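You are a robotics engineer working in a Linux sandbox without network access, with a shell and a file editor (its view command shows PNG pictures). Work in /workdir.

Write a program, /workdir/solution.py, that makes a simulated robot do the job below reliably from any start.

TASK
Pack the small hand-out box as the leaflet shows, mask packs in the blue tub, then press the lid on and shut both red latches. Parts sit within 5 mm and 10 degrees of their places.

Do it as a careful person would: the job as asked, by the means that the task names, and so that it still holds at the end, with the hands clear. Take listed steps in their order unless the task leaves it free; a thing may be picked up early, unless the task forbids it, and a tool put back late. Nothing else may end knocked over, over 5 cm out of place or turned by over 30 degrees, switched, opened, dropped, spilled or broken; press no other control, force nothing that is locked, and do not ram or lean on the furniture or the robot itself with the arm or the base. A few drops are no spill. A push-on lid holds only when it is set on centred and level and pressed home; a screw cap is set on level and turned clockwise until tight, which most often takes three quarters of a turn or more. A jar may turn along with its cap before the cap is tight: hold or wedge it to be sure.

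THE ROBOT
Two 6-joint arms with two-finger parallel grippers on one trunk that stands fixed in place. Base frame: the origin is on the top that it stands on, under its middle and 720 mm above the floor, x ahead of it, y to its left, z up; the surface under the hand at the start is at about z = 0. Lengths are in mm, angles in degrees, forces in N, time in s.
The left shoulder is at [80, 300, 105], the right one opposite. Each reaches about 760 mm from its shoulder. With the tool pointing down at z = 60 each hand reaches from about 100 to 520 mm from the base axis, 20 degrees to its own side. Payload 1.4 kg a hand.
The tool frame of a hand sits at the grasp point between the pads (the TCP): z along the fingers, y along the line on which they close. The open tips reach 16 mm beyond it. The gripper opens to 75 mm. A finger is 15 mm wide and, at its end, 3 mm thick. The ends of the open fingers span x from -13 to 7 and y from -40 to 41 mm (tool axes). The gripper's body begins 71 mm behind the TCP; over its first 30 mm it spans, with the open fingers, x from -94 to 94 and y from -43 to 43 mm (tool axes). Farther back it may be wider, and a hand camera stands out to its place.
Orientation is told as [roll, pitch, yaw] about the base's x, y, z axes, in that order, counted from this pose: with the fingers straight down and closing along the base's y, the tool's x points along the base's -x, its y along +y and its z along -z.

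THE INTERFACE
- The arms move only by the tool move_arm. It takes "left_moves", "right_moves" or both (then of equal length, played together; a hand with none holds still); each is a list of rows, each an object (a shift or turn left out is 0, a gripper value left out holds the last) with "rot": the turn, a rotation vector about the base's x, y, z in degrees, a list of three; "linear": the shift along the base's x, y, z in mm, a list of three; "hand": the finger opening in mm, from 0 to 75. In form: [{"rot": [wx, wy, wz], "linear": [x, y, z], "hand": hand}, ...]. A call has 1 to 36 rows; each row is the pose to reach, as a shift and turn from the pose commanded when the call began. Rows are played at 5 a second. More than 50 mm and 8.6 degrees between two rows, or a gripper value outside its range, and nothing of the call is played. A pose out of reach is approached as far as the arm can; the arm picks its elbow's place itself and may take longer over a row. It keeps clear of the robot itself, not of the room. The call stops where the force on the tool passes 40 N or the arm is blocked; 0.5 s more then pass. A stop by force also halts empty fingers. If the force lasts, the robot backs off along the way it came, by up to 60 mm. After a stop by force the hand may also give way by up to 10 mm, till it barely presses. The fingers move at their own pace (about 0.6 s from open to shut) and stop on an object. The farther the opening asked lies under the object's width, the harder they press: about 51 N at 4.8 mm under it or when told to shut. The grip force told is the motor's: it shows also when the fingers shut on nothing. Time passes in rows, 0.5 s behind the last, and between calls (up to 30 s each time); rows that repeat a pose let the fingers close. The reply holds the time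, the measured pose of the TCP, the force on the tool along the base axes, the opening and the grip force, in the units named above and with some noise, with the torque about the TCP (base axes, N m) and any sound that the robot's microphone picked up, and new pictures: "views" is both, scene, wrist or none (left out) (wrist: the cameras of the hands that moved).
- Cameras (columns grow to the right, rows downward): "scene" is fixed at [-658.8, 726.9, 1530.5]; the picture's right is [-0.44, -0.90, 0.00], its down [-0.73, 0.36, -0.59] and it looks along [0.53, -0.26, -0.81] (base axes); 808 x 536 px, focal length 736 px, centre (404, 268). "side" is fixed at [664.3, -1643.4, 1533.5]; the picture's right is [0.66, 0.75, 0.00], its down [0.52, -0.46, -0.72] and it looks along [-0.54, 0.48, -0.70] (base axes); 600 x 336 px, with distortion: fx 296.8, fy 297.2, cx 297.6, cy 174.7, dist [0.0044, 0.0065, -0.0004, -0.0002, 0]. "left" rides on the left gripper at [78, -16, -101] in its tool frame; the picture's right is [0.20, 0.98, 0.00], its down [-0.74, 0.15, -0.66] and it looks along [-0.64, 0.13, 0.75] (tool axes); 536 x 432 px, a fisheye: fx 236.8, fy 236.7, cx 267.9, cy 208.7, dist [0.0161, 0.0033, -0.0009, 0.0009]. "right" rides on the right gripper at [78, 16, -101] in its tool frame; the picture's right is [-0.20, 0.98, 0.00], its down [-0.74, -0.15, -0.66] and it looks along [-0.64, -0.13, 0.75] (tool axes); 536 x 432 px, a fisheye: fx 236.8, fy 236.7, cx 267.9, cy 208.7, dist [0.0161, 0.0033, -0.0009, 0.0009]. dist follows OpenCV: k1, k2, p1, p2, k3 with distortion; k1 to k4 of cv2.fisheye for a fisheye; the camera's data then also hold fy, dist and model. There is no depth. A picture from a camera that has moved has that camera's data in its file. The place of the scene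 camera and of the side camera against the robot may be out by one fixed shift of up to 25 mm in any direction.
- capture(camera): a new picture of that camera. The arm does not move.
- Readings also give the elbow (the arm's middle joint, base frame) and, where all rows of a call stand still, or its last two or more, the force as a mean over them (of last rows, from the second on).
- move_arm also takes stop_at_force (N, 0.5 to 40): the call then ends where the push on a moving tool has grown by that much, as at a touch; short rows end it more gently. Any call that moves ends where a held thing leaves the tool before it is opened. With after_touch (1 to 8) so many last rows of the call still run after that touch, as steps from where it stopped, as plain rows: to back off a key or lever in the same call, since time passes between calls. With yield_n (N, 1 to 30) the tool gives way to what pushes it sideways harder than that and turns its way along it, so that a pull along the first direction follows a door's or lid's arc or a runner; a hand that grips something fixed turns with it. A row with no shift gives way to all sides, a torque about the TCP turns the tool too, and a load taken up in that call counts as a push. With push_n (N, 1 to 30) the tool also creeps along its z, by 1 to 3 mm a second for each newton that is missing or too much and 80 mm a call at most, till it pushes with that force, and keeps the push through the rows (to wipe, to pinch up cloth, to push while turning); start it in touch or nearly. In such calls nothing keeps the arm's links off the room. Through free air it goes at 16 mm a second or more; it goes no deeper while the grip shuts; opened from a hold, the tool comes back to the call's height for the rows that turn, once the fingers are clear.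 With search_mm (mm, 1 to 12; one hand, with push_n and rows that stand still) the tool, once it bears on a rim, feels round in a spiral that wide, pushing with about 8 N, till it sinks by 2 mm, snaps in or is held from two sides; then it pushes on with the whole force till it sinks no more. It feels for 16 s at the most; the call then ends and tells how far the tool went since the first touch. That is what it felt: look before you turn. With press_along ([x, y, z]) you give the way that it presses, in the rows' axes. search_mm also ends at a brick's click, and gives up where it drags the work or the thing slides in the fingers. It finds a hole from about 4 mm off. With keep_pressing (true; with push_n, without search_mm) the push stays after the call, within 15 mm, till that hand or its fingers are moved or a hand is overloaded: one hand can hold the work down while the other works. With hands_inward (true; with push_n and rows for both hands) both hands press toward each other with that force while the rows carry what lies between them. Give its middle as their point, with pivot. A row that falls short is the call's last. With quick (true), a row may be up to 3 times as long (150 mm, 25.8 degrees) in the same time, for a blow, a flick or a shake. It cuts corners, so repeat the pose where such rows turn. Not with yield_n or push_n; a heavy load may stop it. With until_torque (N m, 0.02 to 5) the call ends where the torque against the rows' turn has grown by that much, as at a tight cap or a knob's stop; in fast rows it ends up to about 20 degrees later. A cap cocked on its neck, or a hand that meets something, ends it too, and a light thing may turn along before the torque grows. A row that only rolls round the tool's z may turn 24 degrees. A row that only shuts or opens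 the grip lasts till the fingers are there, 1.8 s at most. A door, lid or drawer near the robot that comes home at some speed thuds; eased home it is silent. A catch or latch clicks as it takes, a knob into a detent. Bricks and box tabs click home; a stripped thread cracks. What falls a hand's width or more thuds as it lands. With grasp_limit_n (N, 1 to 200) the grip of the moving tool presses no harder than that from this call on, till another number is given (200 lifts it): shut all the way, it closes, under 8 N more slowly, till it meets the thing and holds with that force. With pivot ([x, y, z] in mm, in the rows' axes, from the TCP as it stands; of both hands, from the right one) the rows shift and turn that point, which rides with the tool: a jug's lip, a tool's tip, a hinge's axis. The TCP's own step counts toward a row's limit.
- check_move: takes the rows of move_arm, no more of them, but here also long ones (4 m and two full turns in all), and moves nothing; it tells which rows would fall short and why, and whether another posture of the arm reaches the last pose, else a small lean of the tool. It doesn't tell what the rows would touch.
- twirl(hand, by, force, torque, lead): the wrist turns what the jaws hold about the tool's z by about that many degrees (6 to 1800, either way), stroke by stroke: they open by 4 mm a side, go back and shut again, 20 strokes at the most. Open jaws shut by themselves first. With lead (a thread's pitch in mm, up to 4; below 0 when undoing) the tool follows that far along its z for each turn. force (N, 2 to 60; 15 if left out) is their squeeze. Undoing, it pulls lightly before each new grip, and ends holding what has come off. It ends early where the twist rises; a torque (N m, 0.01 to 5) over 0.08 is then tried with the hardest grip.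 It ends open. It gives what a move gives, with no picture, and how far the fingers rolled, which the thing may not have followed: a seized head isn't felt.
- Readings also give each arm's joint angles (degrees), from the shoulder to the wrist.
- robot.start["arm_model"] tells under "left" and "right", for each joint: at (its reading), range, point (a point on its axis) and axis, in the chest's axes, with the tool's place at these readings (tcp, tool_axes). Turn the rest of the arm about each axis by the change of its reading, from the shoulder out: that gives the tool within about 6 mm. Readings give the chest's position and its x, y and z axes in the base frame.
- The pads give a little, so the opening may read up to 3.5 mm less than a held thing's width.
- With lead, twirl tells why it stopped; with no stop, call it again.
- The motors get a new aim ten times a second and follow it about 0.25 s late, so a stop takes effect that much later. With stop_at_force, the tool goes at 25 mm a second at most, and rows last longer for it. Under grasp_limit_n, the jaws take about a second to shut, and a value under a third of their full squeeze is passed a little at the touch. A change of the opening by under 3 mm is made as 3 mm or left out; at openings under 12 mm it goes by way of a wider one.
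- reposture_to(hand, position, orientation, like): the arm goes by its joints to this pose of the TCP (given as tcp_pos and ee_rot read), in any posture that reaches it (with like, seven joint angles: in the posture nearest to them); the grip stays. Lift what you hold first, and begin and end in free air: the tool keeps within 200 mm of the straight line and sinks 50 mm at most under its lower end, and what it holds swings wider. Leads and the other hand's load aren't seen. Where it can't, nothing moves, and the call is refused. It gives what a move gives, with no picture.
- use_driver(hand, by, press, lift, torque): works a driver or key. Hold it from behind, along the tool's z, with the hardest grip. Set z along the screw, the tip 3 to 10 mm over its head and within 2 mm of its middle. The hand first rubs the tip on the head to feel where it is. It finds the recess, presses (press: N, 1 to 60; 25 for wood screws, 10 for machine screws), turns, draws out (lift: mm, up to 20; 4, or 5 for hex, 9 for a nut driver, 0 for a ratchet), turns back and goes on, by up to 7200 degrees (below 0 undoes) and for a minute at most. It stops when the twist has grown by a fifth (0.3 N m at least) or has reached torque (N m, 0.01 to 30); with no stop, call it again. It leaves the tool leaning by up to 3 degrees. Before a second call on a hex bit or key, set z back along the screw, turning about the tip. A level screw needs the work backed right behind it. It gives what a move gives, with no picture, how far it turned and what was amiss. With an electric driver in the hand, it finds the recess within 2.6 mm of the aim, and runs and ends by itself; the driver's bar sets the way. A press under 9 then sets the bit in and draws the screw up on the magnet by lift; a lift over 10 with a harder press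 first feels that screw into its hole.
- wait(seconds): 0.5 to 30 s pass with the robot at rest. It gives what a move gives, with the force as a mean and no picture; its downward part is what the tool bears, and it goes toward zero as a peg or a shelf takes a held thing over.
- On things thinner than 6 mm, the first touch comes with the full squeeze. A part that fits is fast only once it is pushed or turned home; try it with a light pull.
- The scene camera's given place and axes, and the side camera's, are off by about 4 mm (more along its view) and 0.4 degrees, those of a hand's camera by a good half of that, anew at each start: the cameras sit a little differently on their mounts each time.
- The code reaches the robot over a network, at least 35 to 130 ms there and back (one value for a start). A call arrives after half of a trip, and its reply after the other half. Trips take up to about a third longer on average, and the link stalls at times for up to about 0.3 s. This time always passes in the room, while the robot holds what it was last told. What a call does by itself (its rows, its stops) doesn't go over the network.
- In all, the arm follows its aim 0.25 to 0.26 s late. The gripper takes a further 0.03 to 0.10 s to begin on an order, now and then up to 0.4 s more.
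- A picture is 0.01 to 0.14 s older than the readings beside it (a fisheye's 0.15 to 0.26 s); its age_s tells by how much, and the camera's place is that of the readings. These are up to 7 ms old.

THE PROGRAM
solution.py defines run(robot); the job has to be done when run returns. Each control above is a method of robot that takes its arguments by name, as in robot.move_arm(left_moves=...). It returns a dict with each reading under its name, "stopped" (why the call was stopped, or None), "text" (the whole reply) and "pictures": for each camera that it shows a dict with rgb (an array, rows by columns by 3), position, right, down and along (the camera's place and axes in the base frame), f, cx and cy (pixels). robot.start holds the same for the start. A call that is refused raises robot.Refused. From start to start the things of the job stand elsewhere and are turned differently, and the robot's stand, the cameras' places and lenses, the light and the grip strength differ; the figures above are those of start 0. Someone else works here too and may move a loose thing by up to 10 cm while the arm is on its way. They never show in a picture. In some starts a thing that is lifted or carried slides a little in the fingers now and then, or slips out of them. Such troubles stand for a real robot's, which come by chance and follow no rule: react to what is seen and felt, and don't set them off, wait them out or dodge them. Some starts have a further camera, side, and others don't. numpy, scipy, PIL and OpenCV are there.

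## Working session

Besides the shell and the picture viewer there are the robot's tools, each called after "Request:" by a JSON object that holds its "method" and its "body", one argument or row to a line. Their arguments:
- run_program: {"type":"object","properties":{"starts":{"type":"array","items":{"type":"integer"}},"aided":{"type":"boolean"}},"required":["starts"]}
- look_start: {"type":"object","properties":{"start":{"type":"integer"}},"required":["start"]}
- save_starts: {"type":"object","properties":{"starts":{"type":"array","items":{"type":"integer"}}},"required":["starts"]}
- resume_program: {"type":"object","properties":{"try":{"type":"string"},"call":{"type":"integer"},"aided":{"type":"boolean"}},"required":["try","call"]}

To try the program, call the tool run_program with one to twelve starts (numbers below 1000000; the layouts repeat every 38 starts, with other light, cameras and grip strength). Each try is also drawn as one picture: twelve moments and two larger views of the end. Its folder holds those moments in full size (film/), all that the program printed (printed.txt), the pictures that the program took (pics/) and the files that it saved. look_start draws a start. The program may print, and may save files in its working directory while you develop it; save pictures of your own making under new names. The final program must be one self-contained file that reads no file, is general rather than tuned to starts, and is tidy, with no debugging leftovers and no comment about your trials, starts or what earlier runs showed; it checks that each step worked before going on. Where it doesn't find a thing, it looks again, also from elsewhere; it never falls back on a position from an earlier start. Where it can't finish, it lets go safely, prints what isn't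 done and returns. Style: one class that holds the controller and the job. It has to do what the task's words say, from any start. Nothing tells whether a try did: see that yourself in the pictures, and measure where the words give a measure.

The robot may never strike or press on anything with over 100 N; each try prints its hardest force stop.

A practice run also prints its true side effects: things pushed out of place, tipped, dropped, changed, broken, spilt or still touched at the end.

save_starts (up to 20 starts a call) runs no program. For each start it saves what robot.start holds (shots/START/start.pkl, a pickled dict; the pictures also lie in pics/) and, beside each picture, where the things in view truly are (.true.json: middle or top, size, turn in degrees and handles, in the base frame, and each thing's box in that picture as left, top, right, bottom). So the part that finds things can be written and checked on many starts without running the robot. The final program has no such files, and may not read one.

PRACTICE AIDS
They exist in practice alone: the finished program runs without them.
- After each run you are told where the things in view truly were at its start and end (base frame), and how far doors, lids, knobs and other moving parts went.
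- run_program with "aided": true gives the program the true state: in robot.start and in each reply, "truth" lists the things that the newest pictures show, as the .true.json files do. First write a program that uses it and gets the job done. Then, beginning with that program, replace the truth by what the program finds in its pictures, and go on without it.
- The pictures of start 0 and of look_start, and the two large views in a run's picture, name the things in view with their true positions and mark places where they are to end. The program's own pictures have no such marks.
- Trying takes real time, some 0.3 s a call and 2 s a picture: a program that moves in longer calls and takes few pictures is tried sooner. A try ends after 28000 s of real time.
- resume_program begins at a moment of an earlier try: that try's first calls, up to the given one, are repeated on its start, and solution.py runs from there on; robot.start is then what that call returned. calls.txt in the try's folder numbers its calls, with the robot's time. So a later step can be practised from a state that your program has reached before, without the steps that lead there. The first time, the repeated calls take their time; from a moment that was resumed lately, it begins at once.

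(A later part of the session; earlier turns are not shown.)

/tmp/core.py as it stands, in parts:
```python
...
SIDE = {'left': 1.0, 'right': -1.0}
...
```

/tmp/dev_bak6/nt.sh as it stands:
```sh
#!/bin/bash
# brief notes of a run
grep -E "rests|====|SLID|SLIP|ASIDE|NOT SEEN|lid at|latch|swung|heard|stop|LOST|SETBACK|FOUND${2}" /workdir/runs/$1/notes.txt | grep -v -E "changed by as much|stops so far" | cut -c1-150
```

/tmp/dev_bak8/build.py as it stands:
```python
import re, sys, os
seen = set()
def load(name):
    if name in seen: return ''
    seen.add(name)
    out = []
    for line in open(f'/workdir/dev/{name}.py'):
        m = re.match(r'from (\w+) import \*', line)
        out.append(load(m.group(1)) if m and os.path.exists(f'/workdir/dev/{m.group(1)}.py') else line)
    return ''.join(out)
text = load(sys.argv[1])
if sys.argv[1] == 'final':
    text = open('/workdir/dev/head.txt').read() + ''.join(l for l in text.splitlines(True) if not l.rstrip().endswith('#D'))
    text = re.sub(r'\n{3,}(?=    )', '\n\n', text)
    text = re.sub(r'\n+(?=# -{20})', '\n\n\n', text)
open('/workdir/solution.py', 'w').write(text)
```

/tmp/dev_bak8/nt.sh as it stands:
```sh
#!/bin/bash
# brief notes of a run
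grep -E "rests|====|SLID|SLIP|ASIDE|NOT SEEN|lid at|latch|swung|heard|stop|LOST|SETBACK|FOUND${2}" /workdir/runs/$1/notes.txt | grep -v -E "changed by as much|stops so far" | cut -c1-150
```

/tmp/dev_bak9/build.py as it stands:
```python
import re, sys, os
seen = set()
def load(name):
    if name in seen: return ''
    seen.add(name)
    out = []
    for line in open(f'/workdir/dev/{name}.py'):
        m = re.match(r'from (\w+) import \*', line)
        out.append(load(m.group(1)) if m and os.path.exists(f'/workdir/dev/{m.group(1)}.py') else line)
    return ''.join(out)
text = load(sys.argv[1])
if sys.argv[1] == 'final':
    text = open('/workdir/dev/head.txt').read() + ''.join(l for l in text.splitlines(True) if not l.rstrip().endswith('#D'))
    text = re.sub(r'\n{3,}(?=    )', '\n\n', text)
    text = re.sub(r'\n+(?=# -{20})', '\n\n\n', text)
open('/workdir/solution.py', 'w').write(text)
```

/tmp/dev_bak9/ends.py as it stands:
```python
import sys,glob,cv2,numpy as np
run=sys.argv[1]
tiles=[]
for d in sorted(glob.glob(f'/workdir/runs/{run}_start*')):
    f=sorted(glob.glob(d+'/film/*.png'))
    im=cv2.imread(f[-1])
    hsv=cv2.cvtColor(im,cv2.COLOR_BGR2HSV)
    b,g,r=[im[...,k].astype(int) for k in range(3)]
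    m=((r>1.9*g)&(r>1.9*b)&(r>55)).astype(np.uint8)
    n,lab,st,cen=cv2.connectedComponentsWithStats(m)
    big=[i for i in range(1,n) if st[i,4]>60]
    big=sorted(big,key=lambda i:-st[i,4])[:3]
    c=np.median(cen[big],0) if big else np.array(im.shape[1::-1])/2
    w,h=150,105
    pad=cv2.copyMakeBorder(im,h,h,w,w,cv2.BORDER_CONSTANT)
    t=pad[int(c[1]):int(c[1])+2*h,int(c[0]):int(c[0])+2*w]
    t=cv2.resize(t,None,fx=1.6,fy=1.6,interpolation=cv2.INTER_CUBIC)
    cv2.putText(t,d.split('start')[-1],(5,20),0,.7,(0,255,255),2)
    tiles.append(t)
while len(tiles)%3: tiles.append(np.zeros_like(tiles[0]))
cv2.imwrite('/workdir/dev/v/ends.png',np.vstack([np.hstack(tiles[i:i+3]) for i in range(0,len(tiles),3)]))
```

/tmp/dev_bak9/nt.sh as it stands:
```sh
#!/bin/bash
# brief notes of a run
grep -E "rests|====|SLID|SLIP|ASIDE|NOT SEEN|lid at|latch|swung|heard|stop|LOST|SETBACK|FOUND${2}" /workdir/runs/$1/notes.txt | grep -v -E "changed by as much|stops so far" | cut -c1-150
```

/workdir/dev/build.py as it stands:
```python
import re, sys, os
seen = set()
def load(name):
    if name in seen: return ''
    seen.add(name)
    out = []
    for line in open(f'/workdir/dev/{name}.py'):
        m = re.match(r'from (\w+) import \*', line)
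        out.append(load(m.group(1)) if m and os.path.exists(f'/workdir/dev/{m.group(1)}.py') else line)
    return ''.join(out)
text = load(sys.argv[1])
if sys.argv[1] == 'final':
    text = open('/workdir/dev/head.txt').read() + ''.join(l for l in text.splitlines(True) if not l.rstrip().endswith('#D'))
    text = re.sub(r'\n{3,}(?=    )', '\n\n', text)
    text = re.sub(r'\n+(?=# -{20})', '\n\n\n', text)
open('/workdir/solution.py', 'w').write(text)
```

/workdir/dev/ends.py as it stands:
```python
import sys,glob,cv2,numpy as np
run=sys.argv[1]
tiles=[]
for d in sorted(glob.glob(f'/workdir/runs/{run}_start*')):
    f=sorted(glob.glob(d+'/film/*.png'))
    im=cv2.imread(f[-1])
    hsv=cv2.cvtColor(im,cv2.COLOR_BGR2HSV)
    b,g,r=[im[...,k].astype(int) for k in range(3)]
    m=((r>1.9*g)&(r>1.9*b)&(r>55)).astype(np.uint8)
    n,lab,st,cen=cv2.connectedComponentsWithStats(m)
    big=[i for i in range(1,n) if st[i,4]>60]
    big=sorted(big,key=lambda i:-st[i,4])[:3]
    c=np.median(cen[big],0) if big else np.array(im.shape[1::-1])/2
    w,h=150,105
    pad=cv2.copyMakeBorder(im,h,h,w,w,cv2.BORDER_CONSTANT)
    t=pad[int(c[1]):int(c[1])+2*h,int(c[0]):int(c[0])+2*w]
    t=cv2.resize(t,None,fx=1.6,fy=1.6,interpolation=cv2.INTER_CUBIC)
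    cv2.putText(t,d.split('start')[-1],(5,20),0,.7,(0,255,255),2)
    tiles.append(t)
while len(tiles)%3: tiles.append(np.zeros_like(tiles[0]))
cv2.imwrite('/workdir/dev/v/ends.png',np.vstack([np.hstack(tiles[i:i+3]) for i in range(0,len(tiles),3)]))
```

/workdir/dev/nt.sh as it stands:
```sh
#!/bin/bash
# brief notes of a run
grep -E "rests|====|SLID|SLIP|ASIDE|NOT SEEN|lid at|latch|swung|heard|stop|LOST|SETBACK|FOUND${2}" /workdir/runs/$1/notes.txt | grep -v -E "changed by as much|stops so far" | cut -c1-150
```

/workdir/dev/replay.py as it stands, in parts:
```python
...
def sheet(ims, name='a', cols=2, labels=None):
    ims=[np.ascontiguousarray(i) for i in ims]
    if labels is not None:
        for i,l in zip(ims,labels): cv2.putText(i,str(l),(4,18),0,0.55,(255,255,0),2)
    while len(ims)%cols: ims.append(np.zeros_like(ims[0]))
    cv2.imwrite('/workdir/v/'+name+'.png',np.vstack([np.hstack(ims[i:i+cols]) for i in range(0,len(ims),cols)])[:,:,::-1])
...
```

Request:
{"method": "save_starts", "body": {
  "starts": [360,361,362,363,364,365,366,367,368,369,370,371,372,373,374,375,376,377,378,379]
}}

```text
shots/360: start.pkl, pics/000_scene.true.json, pics/000_right.true.json, pics/000_left.true.json, pics/000_side.true.json
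shots/361: start.pkl, pics/000_scene.true.json, pics/000_right.true.json, pics/000_left.true.json, pics/000_side.true.json
shots/362: start.pkl, pics/000_scene.true.json, pics/000_right.true.json, pics/000_left.true.json, pics/000_side.true.json
shots/363: start.pkl, pics/000_scene.true.json, pics/000_right.true.json, pics/000_left.true.json, pics/000_side.true.json
shots/364: start.pkl, pics/000_scene.true.json, pics/000_right.true.json, pics/000_left.true.json, pics/000_side.true.json
shots/365: start.pkl, pics/000_scene.true.json, pics/000_right.true.json, pics/000_left.true.json, pics/000_side.true.json
shots/366: start.pkl, pics/000_scene.true.json, pics/000_right.true.json, pics/000_left.true.json, pics/000_side.true.json
shots/367: start.pkl, pics/000_scene.true.json, pics/000_right.true.json, pics/000_left.true.json
shots/368: start.pkl, pics/000_scene.true.json, pics/000_right.true.json, pics/000_left.true.json, pics/000_side.true.json
shots/369: start.pkl, pics/000_scene.true.json, pics/000_right.true.json, pics/000_left.true.json, pics/000_side.true.json
shots/370: start.pkl, pics/000_scene.true.json, pics/000_right.true.json, pics/000_left.true.json
shots/371: start.pkl, pics/000_scene.true.json, pics/000_right.true.json, pics/000_left.true.json
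shots/372: start.pkl, pics/000_scene.true.json, pics/000_right.true.json, pics/000_left.true.json, pics/000_side.true.json
shots/373: start.pkl, pics/000_scene.true.json, pics/000_right.true.json, pics/000_left.true.json
shots/374: start.pkl, pics/000_scene.true.json, pics/000_right.true.json, pics/000_left.true.json, pics/000_side.true.json
shots/375: start.pkl, pics/000_scene.true.json, pics/000_right.true.json, pics/000_left.true.json, pics/000_side.true.json
shots/376: start.pkl, pics/000_scene.true.json, pics/000_right.true.json, pics/000_left.true.json, pics/000_side.true.json
shots/377: start.pkl, pics/000_scene.true.json, pics/000_right.true.json, pics/000_left.true.json, pics/000_side.true.json
shots/378: start.pkl, pics/000_scene.true.json, pics/000_right.true.json, pics/000_left.true.json, pics/000_side.true.json
shots/379: start.pkl, pics/000_scene.true.json, pics/000_right.true.json, pics/000_left.true.json, pics/000_side.true.json
```

```bash
cd /workdir/dev; cat > t77.py <<'EOF'
from replay import *
from PIL import Image
def stats(f):
    im=np.asarray(Image.open(f).convert('RGB')).astype(np.float32)[20:200,110:430]
    Y=im.mean(2); lv=np.percentile(Y,70); flat_=np.abs(cv2.GaussianBlur(Y,(0,0),3)-lv)<12
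    c=im[flat_].mean(0); c=c/c.mean()
    noise=1.48*np.median(np.abs(Y-cv2.GaussianBlur(Y,(0,0),2))[flat_])
    g=lambda s:np.percentile(np.hypot(*np.gradient(cv2.GaussianBlur(Y,(0,0),s))),99.5)
    return lv,c[0]-c[2],c[1]-1,noise,g(0.6)/g(2.5)
new={(int(d.split('/')[-1]),h):stats(f'{d}/pics/000_{h}.png') for d in glob.glob('/workdir/shots/3??') for h in SIDE}
old={}
for d in glob.glob('/workdir/runs/03[5-9]_*')+glob.glob('/workdir/runs/04*'):
    for h in SIDE:
        f=glob.glob(f'{d}/pics/000_{h}.png')
        if f: old[int(d.split('start')[-1]),h]=stats(f[0])
np.set_printoptions(precision=3)
print(len(old),[ (k,np.round(v,2).tolist()) for k,v in old.items() if k[0]==165])
for i,n in enumerate('level red-blue green noise sharp'.split()):
    ks=sorted(new,key=lambda k:new[k][i]); o=sorted(v[i] for v in old.values()) or [0]
    print(n,'old',np.round([o[0],np.median(o),o[-1]],2),'low',[(k[0],k[1][0],round(float(new[k][i]),2)) for k in ks[:4]],'high',[(k[0],k[1][0],round(float(new[k][i]),2)) for k in ks[-5:]])
EOF
python3 t77.py; ls ../runs/042_start165/pics | head -4
```

```text
112 [((165, 'left'), [196.3300018310547, 0.07999999821186066, 0.009999999776482582, 2.7200000286102295, 2.380000114440918]), ((165, 'right'), [227.6699981689453, 0.10000000149011612, 0.019999999552965164, 1.690000057220459, 2.059999942779541])]
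level old [111.33 155.83 227.67] low [(313, 'l', 95.67), (323, 'r', 106.0), (361, 'r', 113.67), (321, 'r', 118.33)] high [(367, 'l', 205.67), (364, 'l', 207.0), (335, 'l', 212.33), (308, 'l', 223.33), (338, 'r', 255.0)]
red-blue old [-0.2   0.04  0.25] low [(346, 'l', -0.25), (311, 'r', -0.22), (351, 'r', -0.15), (364, 'r', -0.13)] high [(329, 'l', 0.18), (321, 'r', 0.19), (303, 'r', 0.2), (334, 'l', 0.21), (374, 'l', 0.24)]
green old [-0.01  0.01  0.04] low [(321, 'r', -0.02), (314, 'l', -0.01), (362, 'l', -0.01), (317, 'l', -0.01)] high [(311, 'r', 0.03), (373, 'l', 0.03), (339, 'r', 0.04), (351, 'r', 0.04), (306, 'l', 0.04)]
noise old [0.68 1.38 2.72] low [(338, 'r', 0.61), (365, 'r', 0.7), (364, 'l', 0.71), (322, 'r', 0.72)] high [(340, 'r', 2.64), (308, 'l', 2.66), (358, 'r', 2.81), (369, 'l', 2.91), (318, 'l', 3.0)]
sharp old [1.52 2.07 3.41] low [(367, 'l', 1.54), (360, 'l', 1.54), (311, 'l', 1.57), (322, 'l', 1.6)] high [(304, 'l', 2.74), (324, 'l', 2.79), (301, 'l', 2.8), (375, 'l', 2.86), (318, 'l', 3.1)]
000_left.json
000_left.png
000_right.json
000_right.png
```

```bash
cd /workdir/dev; python3 - <<'EOF'
from replay import *
ks=[(338,'right'),(338,'left'),(308,'left'),(313,'left'),(323,'right'),(346,'left'),(374,'left'),(318,'left'),(367,'left')]
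sheet([cv2.imread(f'/workdir/shots/{n}/pics/000_{h}.png')[:304,:,::-1] for n,h in ks],cols=3,labels=ks)
EOF
python3 build.py devrun; rm -rf ../runs/042_start{155,157,158,160,162,164,166}
```

```text
(no output)
```

View /workdir/v/a.png

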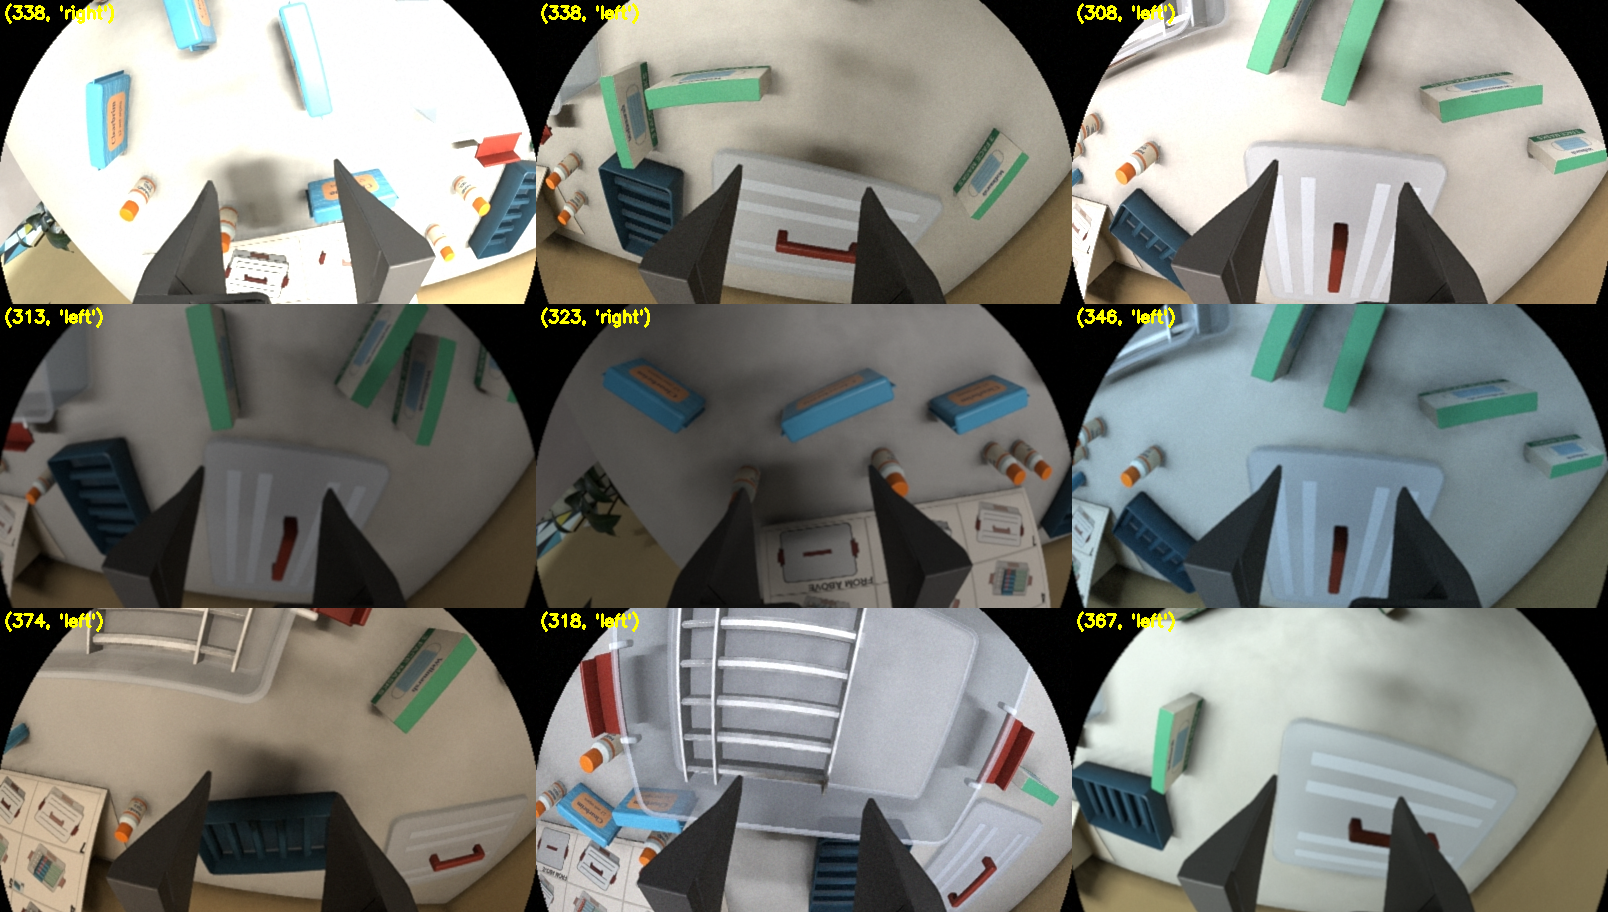

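Request:
{"method": "run_program", "body": {
  "starts": [338,308,313,323,346,374,318,367]
}}

```text
start 338: the program ran to its end; ended at 1231 s after 381 calls; force stops 0; side effects: none; picture: runs/047_start338/film.png
truly, at the start (base frame, mm): hand-out box middle [259.0, -59.0, 38.0], turned -176.0 degrees; mask tub middle [587.0, 96.0, 22.0], turned -97.0 degrees; face mask pack middle [380.0, 203.0, 28.0], turned -78.0 degrees; pocket wipes pack middle [341.0, -257.0, 28.0], turned 5.0 degrees; pocket gel bottle middle [518.0, -47.0, 33.0], turned 44.0 degrees; face mask pack middle [420.0, 113.0, 28.0], turned 5.0 degrees; pocket wipes pack middle [489.0, -226.0, 28.0], turned 94.0 degrees; pocket gel bottle middle [507.0, -379.0, 33.0], turned 57.0 degrees; face mask pack middle [205.0, 128.0, 28.0], turned 32.0 degrees; pocket wipes pack middle [262.0, -340.0, 28.0], turned 0.0 degrees; pocket gel bottle middle [604.0, -75.0, 33.0], turned 141.0 degrees; face mask pack middle [232.0, 307.0, 28.0], turned -26.0 degrees; pocket wipes pack middle [340.0, -461.0, 28.0], turned -30.0 degrees; pocket gel bottle middle [440.0, -472.0, 33.0], turned -65.0 degrees; face mask pack middle [385.0, 514.0, 28.0], turned 0.0 degrees; pocket wipes pack middle [224.0, -245.0, 28.0], turned -93.0 degrees
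truly, at the end (base frame, mm): hand-out box middle [255.0, -55.0, 38.0], turned -176.0 degrees; mask tub middle [336.0, -49.0, 26.0], turned 5.0 degrees; face mask pack middle [330.0, 20.0, 36.0], turned 5.0 degrees; pocket wipes pack middle [224.0, -58.0, 32.0], turned 4.0 degrees; pocket gel bottle middle [156.0, -131.0, 37.0], turned 16.0 degrees; face mask pack middle [334.0, -15.0, 36.0], turned 5.0 degrees; pocket wipes pack middle [216.0, 9.0, 32.0], turned 4.0 degrees; pocket gel bottle middle [156.0, -97.0, 37.0], turned 161.0 degrees; face mask pack middle [338.0, -84.0, 36.0], turned 5.0 degrees; pocket wipes pack middle [226.0, -92.0, 32.0], turned 4.0 degrees; pocket gel bottle middle [147.0, 6.0, 37.0], turned -130.0 degrees; face mask pack middle [341.0, -117.0, 36.0], turned -175.0 degrees; pocket wipes pack middle [222.0, -24.0, 32.0], turned 4.0 degrees; pocket gel bottle middle [152.0, -63.0, 37.0], turned -41.0 degrees; face mask pack middle [336.0, -49.0, 36.0], turned 5.0 degrees; pocket wipes pack middle [229.0, -126.0, 32.0], turned -176.0 degrees
The box is packed and shut.

start 308: the program ran to its end; ended at 979 s after 320 calls; force stops 0; side effects: none; picture: runs/047_start308/film.png
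truly, at the start (base frame, mm): hand-out box middle [248.0, 17.0, 38.0], turned 102.0 degrees; mask tub middle [631.0, 37.0, 22.0], turned 133.0 degrees; face mask pack middle [305.0, 237.0, 28.0], turned -14.0 degrees; pocket wipes pack middle [404.0, -267.0, 28.0], turned 59.0 degrees; pocket gel bottle middle [461.0, 64.0, 33.0], turned -175.0 degrees; face mask pack middle [319.0, 288.0, 28.0], turned -6.0 degrees; pocket wipes pack middle [234.0, -328.0, 28.0], turned 68.0 degrees; pocket gel bottle middle [414.0, -415.0, 33.0], turned 14.0 degrees; face mask pack middle [331.0, 404.0, 28.0], turned -60.0 degrees; pocket wipes pack middle [480.0, -409.0, 28.0], turned 61.0 degrees; pocket gel bottle middle [422.0, -45.0, 33.0], turned -113.0 degrees; face mask pack middle [338.0, 558.0, 28.0], turned 119.0 degrees; pocket wipes pack middle [531.0, -193.0, 28.0], turned -77.0 degrees; pocket gel bottle middle [478.0, -202.0, 33.0], turned -110.0 degrees; face mask pack middle [149.0, 410.0, 28.0], turned 128.0 degrees; pocket wipes pack middle [313.0, -425.0, 28.0], turned -169.0 degrees
truly, at the end (base frame, mm): hand-out box middle [247.0, 14.0, 38.0], turned 102.0 degrees; mask tub middle [265.0, -66.0, 26.0], turned 102.0 degrees; face mask pack middle [264.0, -67.0, 36.0], turned -78.0 degrees; pocket wipes pack middle [240.0, 45.0, 32.0], turned 102.0 degrees; pocket gel bottle middle [225.0, 114.0, 37.0], turned 136.0 degrees; face mask pack middle [231.0, -74.0, 36.0], turned -78.0 degrees; pocket wipes pack middle [173.0, 31.0, 32.0], turned 102.0 degrees; pocket gel bottle middle [192.0, 107.0, 37.0], turned 134.0 degrees; face mask pack middle [299.0, -60.0, 36.0], turned -78.0 degrees; pocket wipes pack middle [273.0, 52.0, 32.0], turned 102.0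 degrees; pocket gel bottle middle [258.0, 123.0, 37.0], turned -42.0 degrees; face mask pack middle [197.0, -78.0, 36.0], turned -78.0 degrees; pocket wipes pack middle [306.0, 59.0, 32.0], turned -78.0 degrees; pocket gel bottle middle [159.0, 101.0, 37.0], turned -22.0 degrees; face mask pack middle [331.0, -52.0, 36.0], turned -78.0 degrees; pocket wipes pack middle [208.0, 38.0, 32.0], turned -78.0 degrees
The box is packed and shut.

start 313: the program ran to its end; ended at 939 s after 324 calls; force stops 0; side effects: none; picture: runs/047_start313/film.png
truly, at the start (base frame, mm): hand-out box middle [238.0, 1.0, 38.0], turned 178.0 degrees; mask tub middle [541.0, 95.0, 22.0], turned -81.0 degrees; face mask pack middle [239.0, 509.0, 28.0], turned -164.0 degrees; pocket wipes pack middle [436.0, -236.0, 28.0], turned -163.0 degrees; pocket gel bottle middle [417.0, -148.0, 33.0], turned -113.0 degrees; face mask pack middle [193.0, 188.0, 28.0], turned -60.0 degrees; pocket wipes pack middle [262.0, -447.0, 28.0], turned -24.0 degrees; pocket gel bottle middle [508.0, -17.0, 33.0], turned 87.0 degrees; face mask pack middle [350.0, 245.0, 28.0], turned -163.0 degrees; pocket wipes pack middle [440.0, -433.0, 28.0], turned 70.0 degrees; pocket gel bottle middle [525.0, -400.0, 33.0], turned 156.0 degrees; face mask pack middle [305.0, 371.0, 28.0], turned -12.0 degrees; pocket wipes pack middle [380.0, -341.0, 28.0], turned -170.0 degrees; pocket gel bottle middle [498.0, -168.0, 33.0], turned -3.0 degrees; face mask pack middle [322.0, 426.0, 28.0], turned 12.0 degrees; pocket wipes pack middle [515.0, -315.0, 28.0], turned -37.0 degrees
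truly, at the end (base frame, mm): hand-out box middle [235.0, 0.0, 38.0], turned 178.0 degrees; mask tub middle [316.0, -1.0, 26.0], turned 178.0 degrees; face mask pack middle [319.0, 67.0, 36.0], turned 178.0 degrees; pocket wipes pack middle [201.0, -68.0, 32.0], turned 178.0 degrees; pocket gel bottle middle [130.0, -31.0, 37.0], turned -48.0 degrees; face mask pack middle [314.0, -69.0, 36.0], turned 178.0 degrees; pocket wipes pack middle [203.0, -34.0, 32.0], turned -2.0 degrees; pocket gel bottle middle [134.0, 73.0, 37.0], turned 144.0 degrees; face mask pack middle [317.0, -2.0, 36.0], turned 178.0 degrees; pocket wipes pack middle [205.0, 34.0, 32.0], turned 178.0 degrees; pocket gel bottle middle [134.0, 37.0, 37.0], turned -102.0 degrees; face mask pack middle [316.0, -36.0, 36.0], turned -2.0 degrees; pocket wipes pack middle [204.0, 1.0, 32.0], turned 178.0 degrees; pocket gel bottle middle [131.0, 3.0, 37.0], turned 70.0 degrees; face mask pack middle [317.0, 33.0, 36.0], turned -2.0 degrees; pocket wipes pack middle [207.0, 69.0, 32.0], turned -2.0 degrees
The box is packed and shut.

start 323: the program ran to its end; ended at 898 s after 306 calls; force stops 0; side effects: none; picture: runs/047_start323/film.png
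truly, at the start (base frame, mm): hand-out box middle [264.0, 137.0, 38.0], turned -95.0 degrees; mask tub middle [565.0, 207.0, 22.0], turned 86.0 degrees; face mask pack middle [105.0, 438.0, 28.0], turned -69.0 degrees; pocket wipes pack middle [390.0, -119.0, 28.0], turned 109.0 degrees; pocket gel bottle middle [465.0, -14.0, 33.0], turned -8.0 degrees; face mask pack middle [326.0, 356.0, 28.0], turned 14.0 degrees; pocket wipes pack middle [260.0, -161.0, 28.0], turned -93.0 degrees; pocket gel bottle middle [433.0, 115.0, 33.0], turned 16.0 degrees; face mask pack middle [328.0, 425.0, 28.0], turned 25.0 degrees; pocket wipes pack middle [378.0, -267.0, 28.0], turned 106.0 degrees; pocket gel bottle middle [458.0, -221.0, 33.0], turned -42.0 degrees; face mask pack middle [401.0, 690.0, 28.0], turned -1.0 degrees; pocket wipes pack middle [322.0, -423.0, 28.0], turned -143.0 degrees; pocket gel bottle middle [449.0, -373.0, 33.0], turned 87.0 degrees; face mask pack middle [316.0, 542.0, 28.0], turned 40.0 degrees; pocket wipes pack middle [200.0, -321.0, 28.0], turned 115.0 degrees
truly, at the end (base frame, mm): hand-out box middle [261.0, 125.0, 38.0], turned -95.0 degrees; mask tub middle [266.0, 204.0, 26.0], turned 85.0 degrees; face mask pack middle [334.0, 198.0, 36.0], turned 85.0 degrees; pocket wipes pack middle [325.0, 86.0, 32.0], turned 86.0 degrees; pocket gel bottle middle [184.0, 27.0, 37.0], turned 48.0 degrees; face mask pack middle [266.0, 204.0, 36.0], turned -95.0 degrees; pocket wipes pack middle [224.0, 93.0, 32.0], turned -95.0 degrees; pocket gel bottle middle [218.0, 26.0, 37.0], turned -51.0 degrees; face mask pack middle [299.0, 199.0, 36.0], turned -95.0 degrees; pocket wipes pack middle [291.0, 88.0, 32.0], turned -95.0 degrees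; pocket gel bottle middle [286.0, 21.0, 37.0], turned 31.0 degrees; face mask pack middle [197.0, 211.0, 36.0], turned -95.0 degrees; pocket wipes pack middle [259.0, 91.0, 32.0], turned -95.0 degrees; pocket gel bottle middle [253.0, 23.0, 37.0], turned 178.0 degrees; face mask pack middle [231.0, 207.0, 36.0], turned -95.0 degrees; pocket wipes pack middle [189.0, 96.0, 32.0], turned -95.0 degrees
The box is packed and shut.

start 346: the program ran to its end; ended at 883 s after 295 calls; force stops 0; side effects: none; picture: runs/047_start346/film.png
truly, at the start (base frame, mm): hand-out box middle [248.0, 17.0, 38.0], turned 102.0 degrees; mask tub middle [631.0, 37.0, 22.0], turned 133.0 degrees; face mask pack middle [305.0, 237.0, 28.0], turned -14.0 degrees; pocket wipes pack middle [404.0, -267.0, 28.0], turned 59.0 degrees; pocket gel bottle middle [461.0, 64.0, 33.0], turned -175.0 degrees; face mask pack middle [319.0, 288.0, 28.0], turned -6.0 degrees; pocket wipes pack middle [234.0, -328.0, 28.0], turned 68.0 degrees; pocket gel bottle middle [414.0, -415.0, 33.0], turned 14.0 degrees; face mask pack middle [331.0, 404.0, 28.0], turned -60.0 degrees; pocket wipes pack middle [480.0, -409.0, 28.0], turned 61.0 degrees; pocket gel bottle middle [422.0, -45.0, 33.0], turned -113.0 degrees; face mask pack middle [338.0, 558.0, 28.0], turned 119.0 degrees; pocket wipes pack middle [531.0, -193.0, 28.0], turned -77.0 degrees; pocket gel bottle middle [478.0, -202.0, 33.0], turned -110.0 degrees; face mask pack middle [149.0, 410.0, 28.0], turned 128.0 degrees; pocket wipes pack middle [313.0, -425.0, 28.0], turned -169.0 degrees
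truly, at the end (base frame, mm): hand-out box middle [247.0, 15.0, 38.0], turned 102.0 degrees; mask tub middle [266.0, -63.0, 26.0], turned 102.0 degrees; face mask pack middle [265.0, -65.0, 36.0], turned -78.0 degrees; pocket wipes pack middle [240.0, 46.0, 32.0], turned 102.0 degrees; pocket gel bottle middle [225.0, 116.0, 37.0], turned 135.0 degrees; face mask pack middle [232.0, -70.0, 36.0], turned -77.0 degrees; pocket wipes pack middle [274.0, 54.0, 32.0], turned 102.0 degrees; pocket gel bottle middle [191.0, 109.0, 37.0], turned 135.0 degrees; face mask pack middle [200.0, -79.0, 36.0], turned -77.0 degrees; pocket wipes pack middle [173.0, 32.0, 32.0], turned 102.0 degrees; pocket gel bottle middle [158.0, 103.0, 37.0], turned -51.0 degrees; face mask pack middle [298.0, -58.0, 36.0], turned -78.0 degrees; pocket wipes pack middle [307.0, 60.0, 32.0], turned -78.0 degrees; pocket gel bottle middle [258.0, 123.0, 37.0], turned -20.0 degrees; face mask pack middle [331.0, -49.0, 36.0], turned -78.0 degrees; pocket wipes pack middle [207.0, 39.0, 32.0], turned -78.0 degrees
The box is packed and shut.

start 374: the program ran to its end; ended at 985 s after 322 calls; force stops 0; side effects: none; picture: runs/047_start374/film.png
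truly, at the start (base frame, mm): hand-out box middle [255.0, 134.0, 38.0], turned 87.0 degrees; mask tub middle [549.0, 328.0, 22.0], turned 21.0 degrees; face mask pack middle [164.0, 336.0, 28.0], turned 0.0 degrees; pocket wipes pack middle [466.0, -91.0, 28.0], turned -74.0 degrees; pocket gel bottle middle [416.0, -294.0, 33.0], turned -131.0 degrees; face mask pack middle [133.0, 431.0, 28.0], turned 153.0 degrees; pocket wipes pack middle [262.0, -74.0, 28.0], turned 3.0 degrees; pocket gel bottle middle [553.0, 143.0, 33.0], turned -27.0 degrees; face mask pack middle [204.0, 542.0, 28.0], turned -35.0 degrees; pocket wipes pack middle [132.0, -108.0, 28.0], turned 25.0 degrees; pocket gel bottle middle [449.0, -193.0, 33.0], turned -29.0 degrees; face mask pack middle [306.0, 400.0, 28.0], turned -14.0 degrees; pocket wipes pack middle [349.0, -380.0, 28.0], turned 61.0 degrees; pocket gel bottle middle [317.0, -128.0, 33.0], turned -89.0 degrees; face mask pack middle [186.0, 685.0, 28.0], turned -88.0 degrees; pocket wipes pack middle [344.0, -214.0, 28.0], turned 87.0 degrees
truly, at the end (base frame, mm): hand-out box middle [252.0, 125.0, 38.0], turned 87.0 degrees; mask tub middle [247.0, 43.0, 26.0], turned -93.0 degrees; face mask pack middle [314.0, 39.0, 36.0], turned -93.0 degrees; pocket wipes pack middle [287.0, 156.0, 32.0], turned -93.0 degrees; pocket gel bottle middle [223.0, 230.0, 37.0], turned -75.0 degrees; face mask pack middle [178.0, 44.0, 36.0], turned 88.0 degrees; pocket wipes pack middle [322.0, 155.0, 32.0], turned -91.0 degrees; pocket gel bottle middle [324.0, 224.0, 37.0], turned -107.0 degrees; face mask pack middle [280.0, 40.0, 36.0], turned 87.0 degrees; pocket wipes pack middle [220.0, 158.0, 32.0], turned 88.0 degrees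; pocket gel bottle middle [257.0, 229.0, 37.0], turned 24.0 degrees; face mask pack middle [212.0, 43.0, 36.0], turned -92.0 degrees; pocket wipes pack middle [187.0, 160.0, 32.0], turned 87.0 degrees; pocket gel bottle middle [291.0, 226.0, 37.0], turned -124.0 degrees; face mask pack middle [246.0, 44.0, 36.0], turned 88.0 degrees; pocket wipes pack middle [254.0, 157.0, 32.0], turned 88.0 degrees
The box is packed and shut.

start 318: the program ran to its end; ended at 998 s after 345 calls; force stops 0; side effects: none; picture: runs/047_start318/film.png
truly, at the start (base frame, mm): hand-out box middle [352.0, 302.0, 38.0], turned -90.0 degrees; mask tub middle [581.0, 392.0, 22.0], turned -84.0 degrees; face mask pack middle [200.0, 795.0, 28.0], turned -8.0 degrees; pocket wipes pack middle [292.0, 3.0, 28.0], turned 74.0 degrees; pocket gel bottle middle [496.0, -78.0, 33.0], turned 121.0 degrees; face mask pack middle [375.0, 587.0, 28.0], turned 86.0 degrees; pocket wipes pack middle [490.0, 135.0, 28.0], turned 92.0 degrees; pocket gel bottle middle [415.0, 89.0, 33.0], turned -3.0 degrees; face mask pack middle [133.0, 487.0, 28.0], turned -90.0 degrees; pocket wipes pack middle [329.0, -242.0, 28.0], turned 19.0 degrees; pocket gel bottle middle [450.0, -227.0, 33.0], turned 126.0 degrees; face mask pack middle [145.0, 683.0, 28.0], turned -63.0 degrees; pocket wipes pack middle [404.0, -134.0, 28.0], turned 12.0 degrees; pocket gel bottle middle [547.0, 123.0, 33.0], turned 114.0 degrees; face mask pack middle [341.0, 836.0, 28.0], turned 15.0 degrees; pocket wipes pack middle [516.0, 14.0, 28.0], turned -127.0 degrees
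truly, at the end (base frame, mm): hand-out box middle [350.0, 307.0, 38.0], turned -89.0 degrees; mask tub middle [348.0, 387.0, 26.0], turned -89.0 degrees; face mask pack middle [280.0, 386.0, 36.0], turned 91.0 degrees; pocket wipes pack middle [316.0, 275.0, 32.0], turned 91.0 degrees; pocket gel bottle middle [387.0, 205.0, 37.0], turned 160.0 degrees; face mask pack middle [382.0, 388.0, 36.0], turned 91.0 degrees; pocket wipes pack middle [350.0, 276.0, 32.0], turned 91.0 degrees; pocket gel bottle middle [318.0, 204.0, 37.0], turned -62.0 degrees; face mask pack middle [313.0, 388.0, 36.0], turned -89.0 degrees; pocket wipes pack middle [418.0, 277.0, 32.0], turned 90.0 degrees; pocket gel bottle middle [283.0, 204.0, 37.0], turned -158.0 degrees; face mask pack middle [348.0, 387.0, 36.0], turned -89.0 degrees; pocket wipes pack middle [283.0, 275.0, 32.0], turned 91.0 degrees; pocket gel bottle middle [353.0, 205.0, 37.0], turned 116.0 degrees; face mask pack middle [417.0, 387.0, 36.0], turned 91.0 degrees; pocket wipes pack middle [384.0, 277.0, 32.0], turned -89.0 degrees
Setback: the tub is not where it was
The box is packed and shut.

start 367: the program ran to its end; ended at 1231 s after 399 calls; force stops 0; side effects: none; picture: runs/047_start367/film.png
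truly, at the start (base frame, mm): hand-out box middle [255.0, -111.0, 38.0], turned 177.0 degrees; mask tub middle [544.0, -31.0, 22.0], turned 175.0 degrees; face mask pack middle [427.0, 121.0, 28.0], turned -20.0 degrees; pocket wipes pack middle [488.0, -536.0, 28.0], turned -37.0 degrees; pocket gel bottle middle [534.0, -280.0, 33.0], turned 12.0 degrees; face mask pack middle [189.0, 130.0, 28.0], turned -86.0 degrees; pocket wipes pack middle [399.0, -305.0, 28.0], turned 97.0 degrees; pocket gel bottle middle [128.0, -484.0, 33.0], turned -154.0 degrees; face mask pack middle [275.0, 159.0, 28.0], turned 110.0 degrees; pocket wipes pack middle [495.0, -199.0, 28.0], turned 174.0 degrees; pocket gel bottle middle [468.0, -321.0, 33.0], turned 62.0 degrees; face mask pack middle [243.0, 274.0, 28.0], turned -126.0 degrees; pocket wipes pack middle [365.0, -465.0, 28.0], turned 72.0 degrees; pocket gel bottle middle [466.0, -617.0, 33.0], turned -137.0 degrees; face mask pack middle [162.0, 402.0, 28.0], turned -137.0 degrees; pocket wipes pack middle [231.0, -624.0, 28.0], turned 167.0 degrees
truly, at the end (base frame, mm): hand-out box middle [249.0, -115.0, 38.0], turned 167.0 degrees; mask tub middle [328.0, -135.0, 26.0], turned 167.0 degrees; face mask pack middle [335.0, -101.0, 36.0], turned -13.0 degrees; pocket wipes pack middle [225.0, -75.0, 32.0], turned -13.0 degrees; pocket gel bottle middle [140.0, -125.0, 37.0], turned 16.0 degrees; face mask pack middle [321.0, -169.0, 36.0], turned 167.0 degrees; pocket wipes pack middle [199.0, -174.0, 32.0], turned -13.0 degrees; pocket gel bottle middle [156.0, -59.0, 37.0], turned 0.0 degrees; face mask pack middle [326.0, -136.0, 36.0], turned -13.0 degrees; pocket wipes pack middle [217.0, -108.0,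 32.0], turned 167.0 degrees; pocket gel bottle middle [149.0, -92.0, 37.0], turned 173.0 degrees; face mask pack middle [343.0, -69.0, 36.0], turned 167.0 degrees; pocket wipes pack middle [234.0, -41.0, 32.0], turned -14.0 degrees; pocket gel bottle middle [134.0, -158.0, 37.0], turned -110.0 degrees; face mask pack middle [311.0, -202.0, 36.0], turned -13.0 degrees; pocket wipes pack middle [210.0, -141.0, 32.0], turned 167.0 degrees
Setback: a wipes would not go in
Setback: a wipes slipped out of the fingers
The box is packed and shut.
```

```bash
cd /workdir/dev; python3 ends.py 047; for s in 338 308 313 323 346 374 318 367; do echo "## $s"; bash nt.sh 047_start$s "|dragged|CRASH" | grep -v -E "rests.*True|==== (mask|wipes|bottle|tub|lid)|swung|latch (-|8|9|7)|lid at 0|heard: (click|snap)|stop \[" | cut -c1-120; done
```

```text
## 338
31 122 rests [-92.4  -8.2  24.8] 80.5 False ([32], 0.72, 153)
125 402 NOT SEEN ([-7, -20, -16], 0.29, 46)
138 FOUND wipes [230.4 -93.2  33.3] [0.01, -0.03, 1.0] -176 []
148 FOUND wipes [ 225.3 -244.    28. ] [0.0, 0.0, 1.0] 87 []
156 541 look [-0. -0.  0.  0.  0.  0.] tu0.55/14 wi0.30/98 LOST
158 FOUND wipes [ 224.  -242.7   28. ] [0.0, -0.0, 1.0] 86 []
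164 FOUND wipes [ 340.2 -255.7   28. ] [0.0, -0.0, 1.0] 4 []
270 879    in hand [-2.  -0.1  5.3  0.  -1.5 -0. ] 18.4 SLID
282 914    in hand [ 0.7  0.1  1.8 -0.1  0.7  0. ] 18.4 SLID
295 953 look [ 0.  0.  0. -0.  0.  0.] bo0.28/70 bo0.57/67 bo*0.77/30 LOST
317 1017 ==== room right 7.4 [ 0.  0. 31.] [25.  0.  0. -0. -0. 60.]
325 1043 dragged [ 1.2 -1.3 -0.1 -0.2  0.   0.4]
327 1046 ==== latch right [ 217.7 -203.5]
330 1058 ==== latch left [365.   90.5]
348 1102 ==== latch right [ 217.7 -210.4]
351 1120 ==== latch right [ 217.5 -207.4]
354 1137 ==== latch right [ 228.7 -205.4]
355 1143 ==== latch right [ 223.9 -204.1]
357 1158 ==== latch right [ 232.5 -206. ]
358 1164 ==== latch right [ 225.6 -204.3]
371 1204 ==== room right 3.0 [ 0.  0. 31.] [-38.9   2.2   1.6  -2.   -1.  -60.6]
378 1224 dragged [ 4.4  3.6 -0.6  0.5 -0.8 -0. ]
## 308
28 111    in hand [ 1.2 -1.   6.3  1.   0.3 -0.4] 2.4 SLID
259 776 ==== latch left [213.4 173.5]
261 787 ==== latch right [ 290.8 -145.6]
279 831 ==== latch left [212.5 180. ]
282 844 ==== latch left [214.3 176. ]
284 853 ==== latch left [211.6 177.2]
286 863 ==== latch left [214.9 175.9]
288 872 ==== latch left [212.2 176.8]
290 880 ==== latch left [214.9 175.9]
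292 889 ==== latch left [216.  176.6]
294 898 ==== latch left [213.8 176.4]
296 909 ==== latch left [216.2 175. ]
298 918 ==== latch left [214.1 173.8]
300 927 ==== latch left [216.5 174.2]
302 936 ==== latch left [217.4 173.4]
## 313
32 125 rests [-189.8  552.    -2.2] 18.1 False ([55], 0.8, 138)
38 147    in hand [ 0.4 -1.  -4.5  1.3 -0.7 -0.5] 2.8 SLID
268 799 ==== room left 7.4 [ 0.  0. 31.] [ 25. -30.   0.  -0.  -0. -60.]
275 820 dragged [ 1.1 -1.8 -0.2 -0.3  0.3  0. ]
277 823 ==== latch left [196.3 111.8]
295 866 ==== latch right [ 354.7 -176.3]
313 907 ==== room left 2.6 [ 0.  0. 31.] [-29.7  26.8  -0.3   0.2   0.   59.9]
321 931 dragged [ 0.8 -0.6  1.   0.  -0.3 -0.1]
## 323
27 108    in hand [ 0.2  1.7  4.3 -0.2  1.  -1.2] 2.7 SLID
260 784 ==== latch left [283.2 296. ]
261 791 latch 0.0 [-3.   0.5  0. ] 1.0
269 811 latch 61.5 [-0.5  0.5  0. ] 0.9
269 811 ==== latch right [252.7 -37.6]
286 852 ==== latch left [283.6 292.2]
288 859 latch 60.0 [-1.   1.   0.2] 1.0
## 346
28 113    in hand [ 2.1 -1.5  4.5  1.5  0.7 -0.4] 2.5 SLID
259 793 ==== latch left [215.2 173.7]
276 836 ==== latch right [ 290.2 -147.5]
## 374
26 109    in hand [-0.   0.4  4.4 -0.3  0.1  0.3] 2.5 SLID
96 329 rests [ 26.7 370.5  -8.2] 27.5 False ([27], 1.0, 38)
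257 807 dragged [ 1.3 -0.4 -1.   0.2 -0.1 -0.3]
276 864 ==== latch left [266.3 292.8]
285 892 latch 57.5 [0. 0. 0.] 0.8
285 892 ==== latch right [245.8 -40.2]
302 934 ==== latch left [263.  291.7]
304 943 latch 59.0 [0.  2.  0.5] 1.0
## 318
21 90 look [-0.2 -0.1 -0.1  0.  -0.1 -0. ] bo0.17/80 tu0.11/121 li0.77/238 LOSTLOST
21 90 SETBACK the tub is not where it was 
26 FOUND tub [635.3 338.4  22. ] [-0.0, -0.0, 1.0] 95 []
38 161 rests [-182.4 -323.8   -2.8] 70.9 False ([35], 0.79, 103)
192 592    in hand [-0.7 -0.  10.5 -0.1 -0.5 -0.1] 21.1 SLID
279 825 rests [-117.2 -228.8   -3.4] 0.7 False ([22], 0.84, 40)
309 910 ==== latch left [354.1 148.6]
326 952 ==== latch left [348.7 480.3]
## 367
26 111    in hand [ 2.2  2.1  4.4 -1.9 -0.  -0.4] 2.3 SLID
94 320 rests [-132.1  173.5   -8.4] 62.7 False ([25], 1.0, 38)
130 429    in hand [-1.7  0.3  5.7 -0.  -1.1  0.5] 20.7 SLID
154 492    in hand [-32.8   0.2 -13.3  -0.1 -40.7   0.5] 20.3 SLID
154 492 SETBACK a wipes would not go in 
161 514 rests [-22.1  87.8  -3.6] 27.8 False ([19, 1, -4, -11, -6], 0.8, 46)
168 536 stop stopped in row 6 (right hand): the held thing left the tool; the commanded pose is no [ 172.6 -224.7   -6.6
169 537 SLIPPED wipes [ 400.8 -287.1  140. ] set()
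169 537 SETBACK a wipes slipped out of the fingers 
174 FOUND wipes [ 425.6 -312.8   10.5] [0.0, 1.0, -0.0] 90 []
206 656 ==== pick wipes right 4.2 lean 0 at [28.  0. 28.] [ 0.2 -1.  -0. ] [ 425.6 -313.7   10.5]
208 667 look [ 0.  -0.  -0.1  0.   0.  -0. ] bo0.91/163 bo0.03/55 wi0.88/138 LOST
212 679 ==== pass 5.0 [17.  0. 47.] 0.0 [252.9 -18.3 159. ] [-0.4  0.5  0.8]
229 734 rests [ 50.  127.9  -3.6] 86.8 False ([39], 0.89, 77)
236 FOUND bottle [ 501.2 -324.    33. ] [-0.0, -0.0, 1.0] -59 []
253 812    in hand [-3.5 -0.4  4.8  0.6 -3.7  0. ] 20.3 SLID
317 1007    in hand [ 1.7  0.3  4.8 -0.2  1.7  0.1] 18.3 SLID
340 1076 ==== room right 7.3 [ 0.  0. 31.] [ 25.  30.   0.  -0.  -0. -45.]
348 1102 dragged [ 0.9 -0.6 -1.8 -0.3 -0.1  0. ]
350 1106 ==== latch left [187.9  40.8]
369 1152 ==== latch right [ 408.  -208.7]
388 1199 ==== room left 4.1 [ 0.  0. 31.] [-33.5 -28.    2.    0.1  -0.1  34.6]
396 1222 dragged [-0.4 -1.7 -1.  -0.   0.2 -0.1]
```

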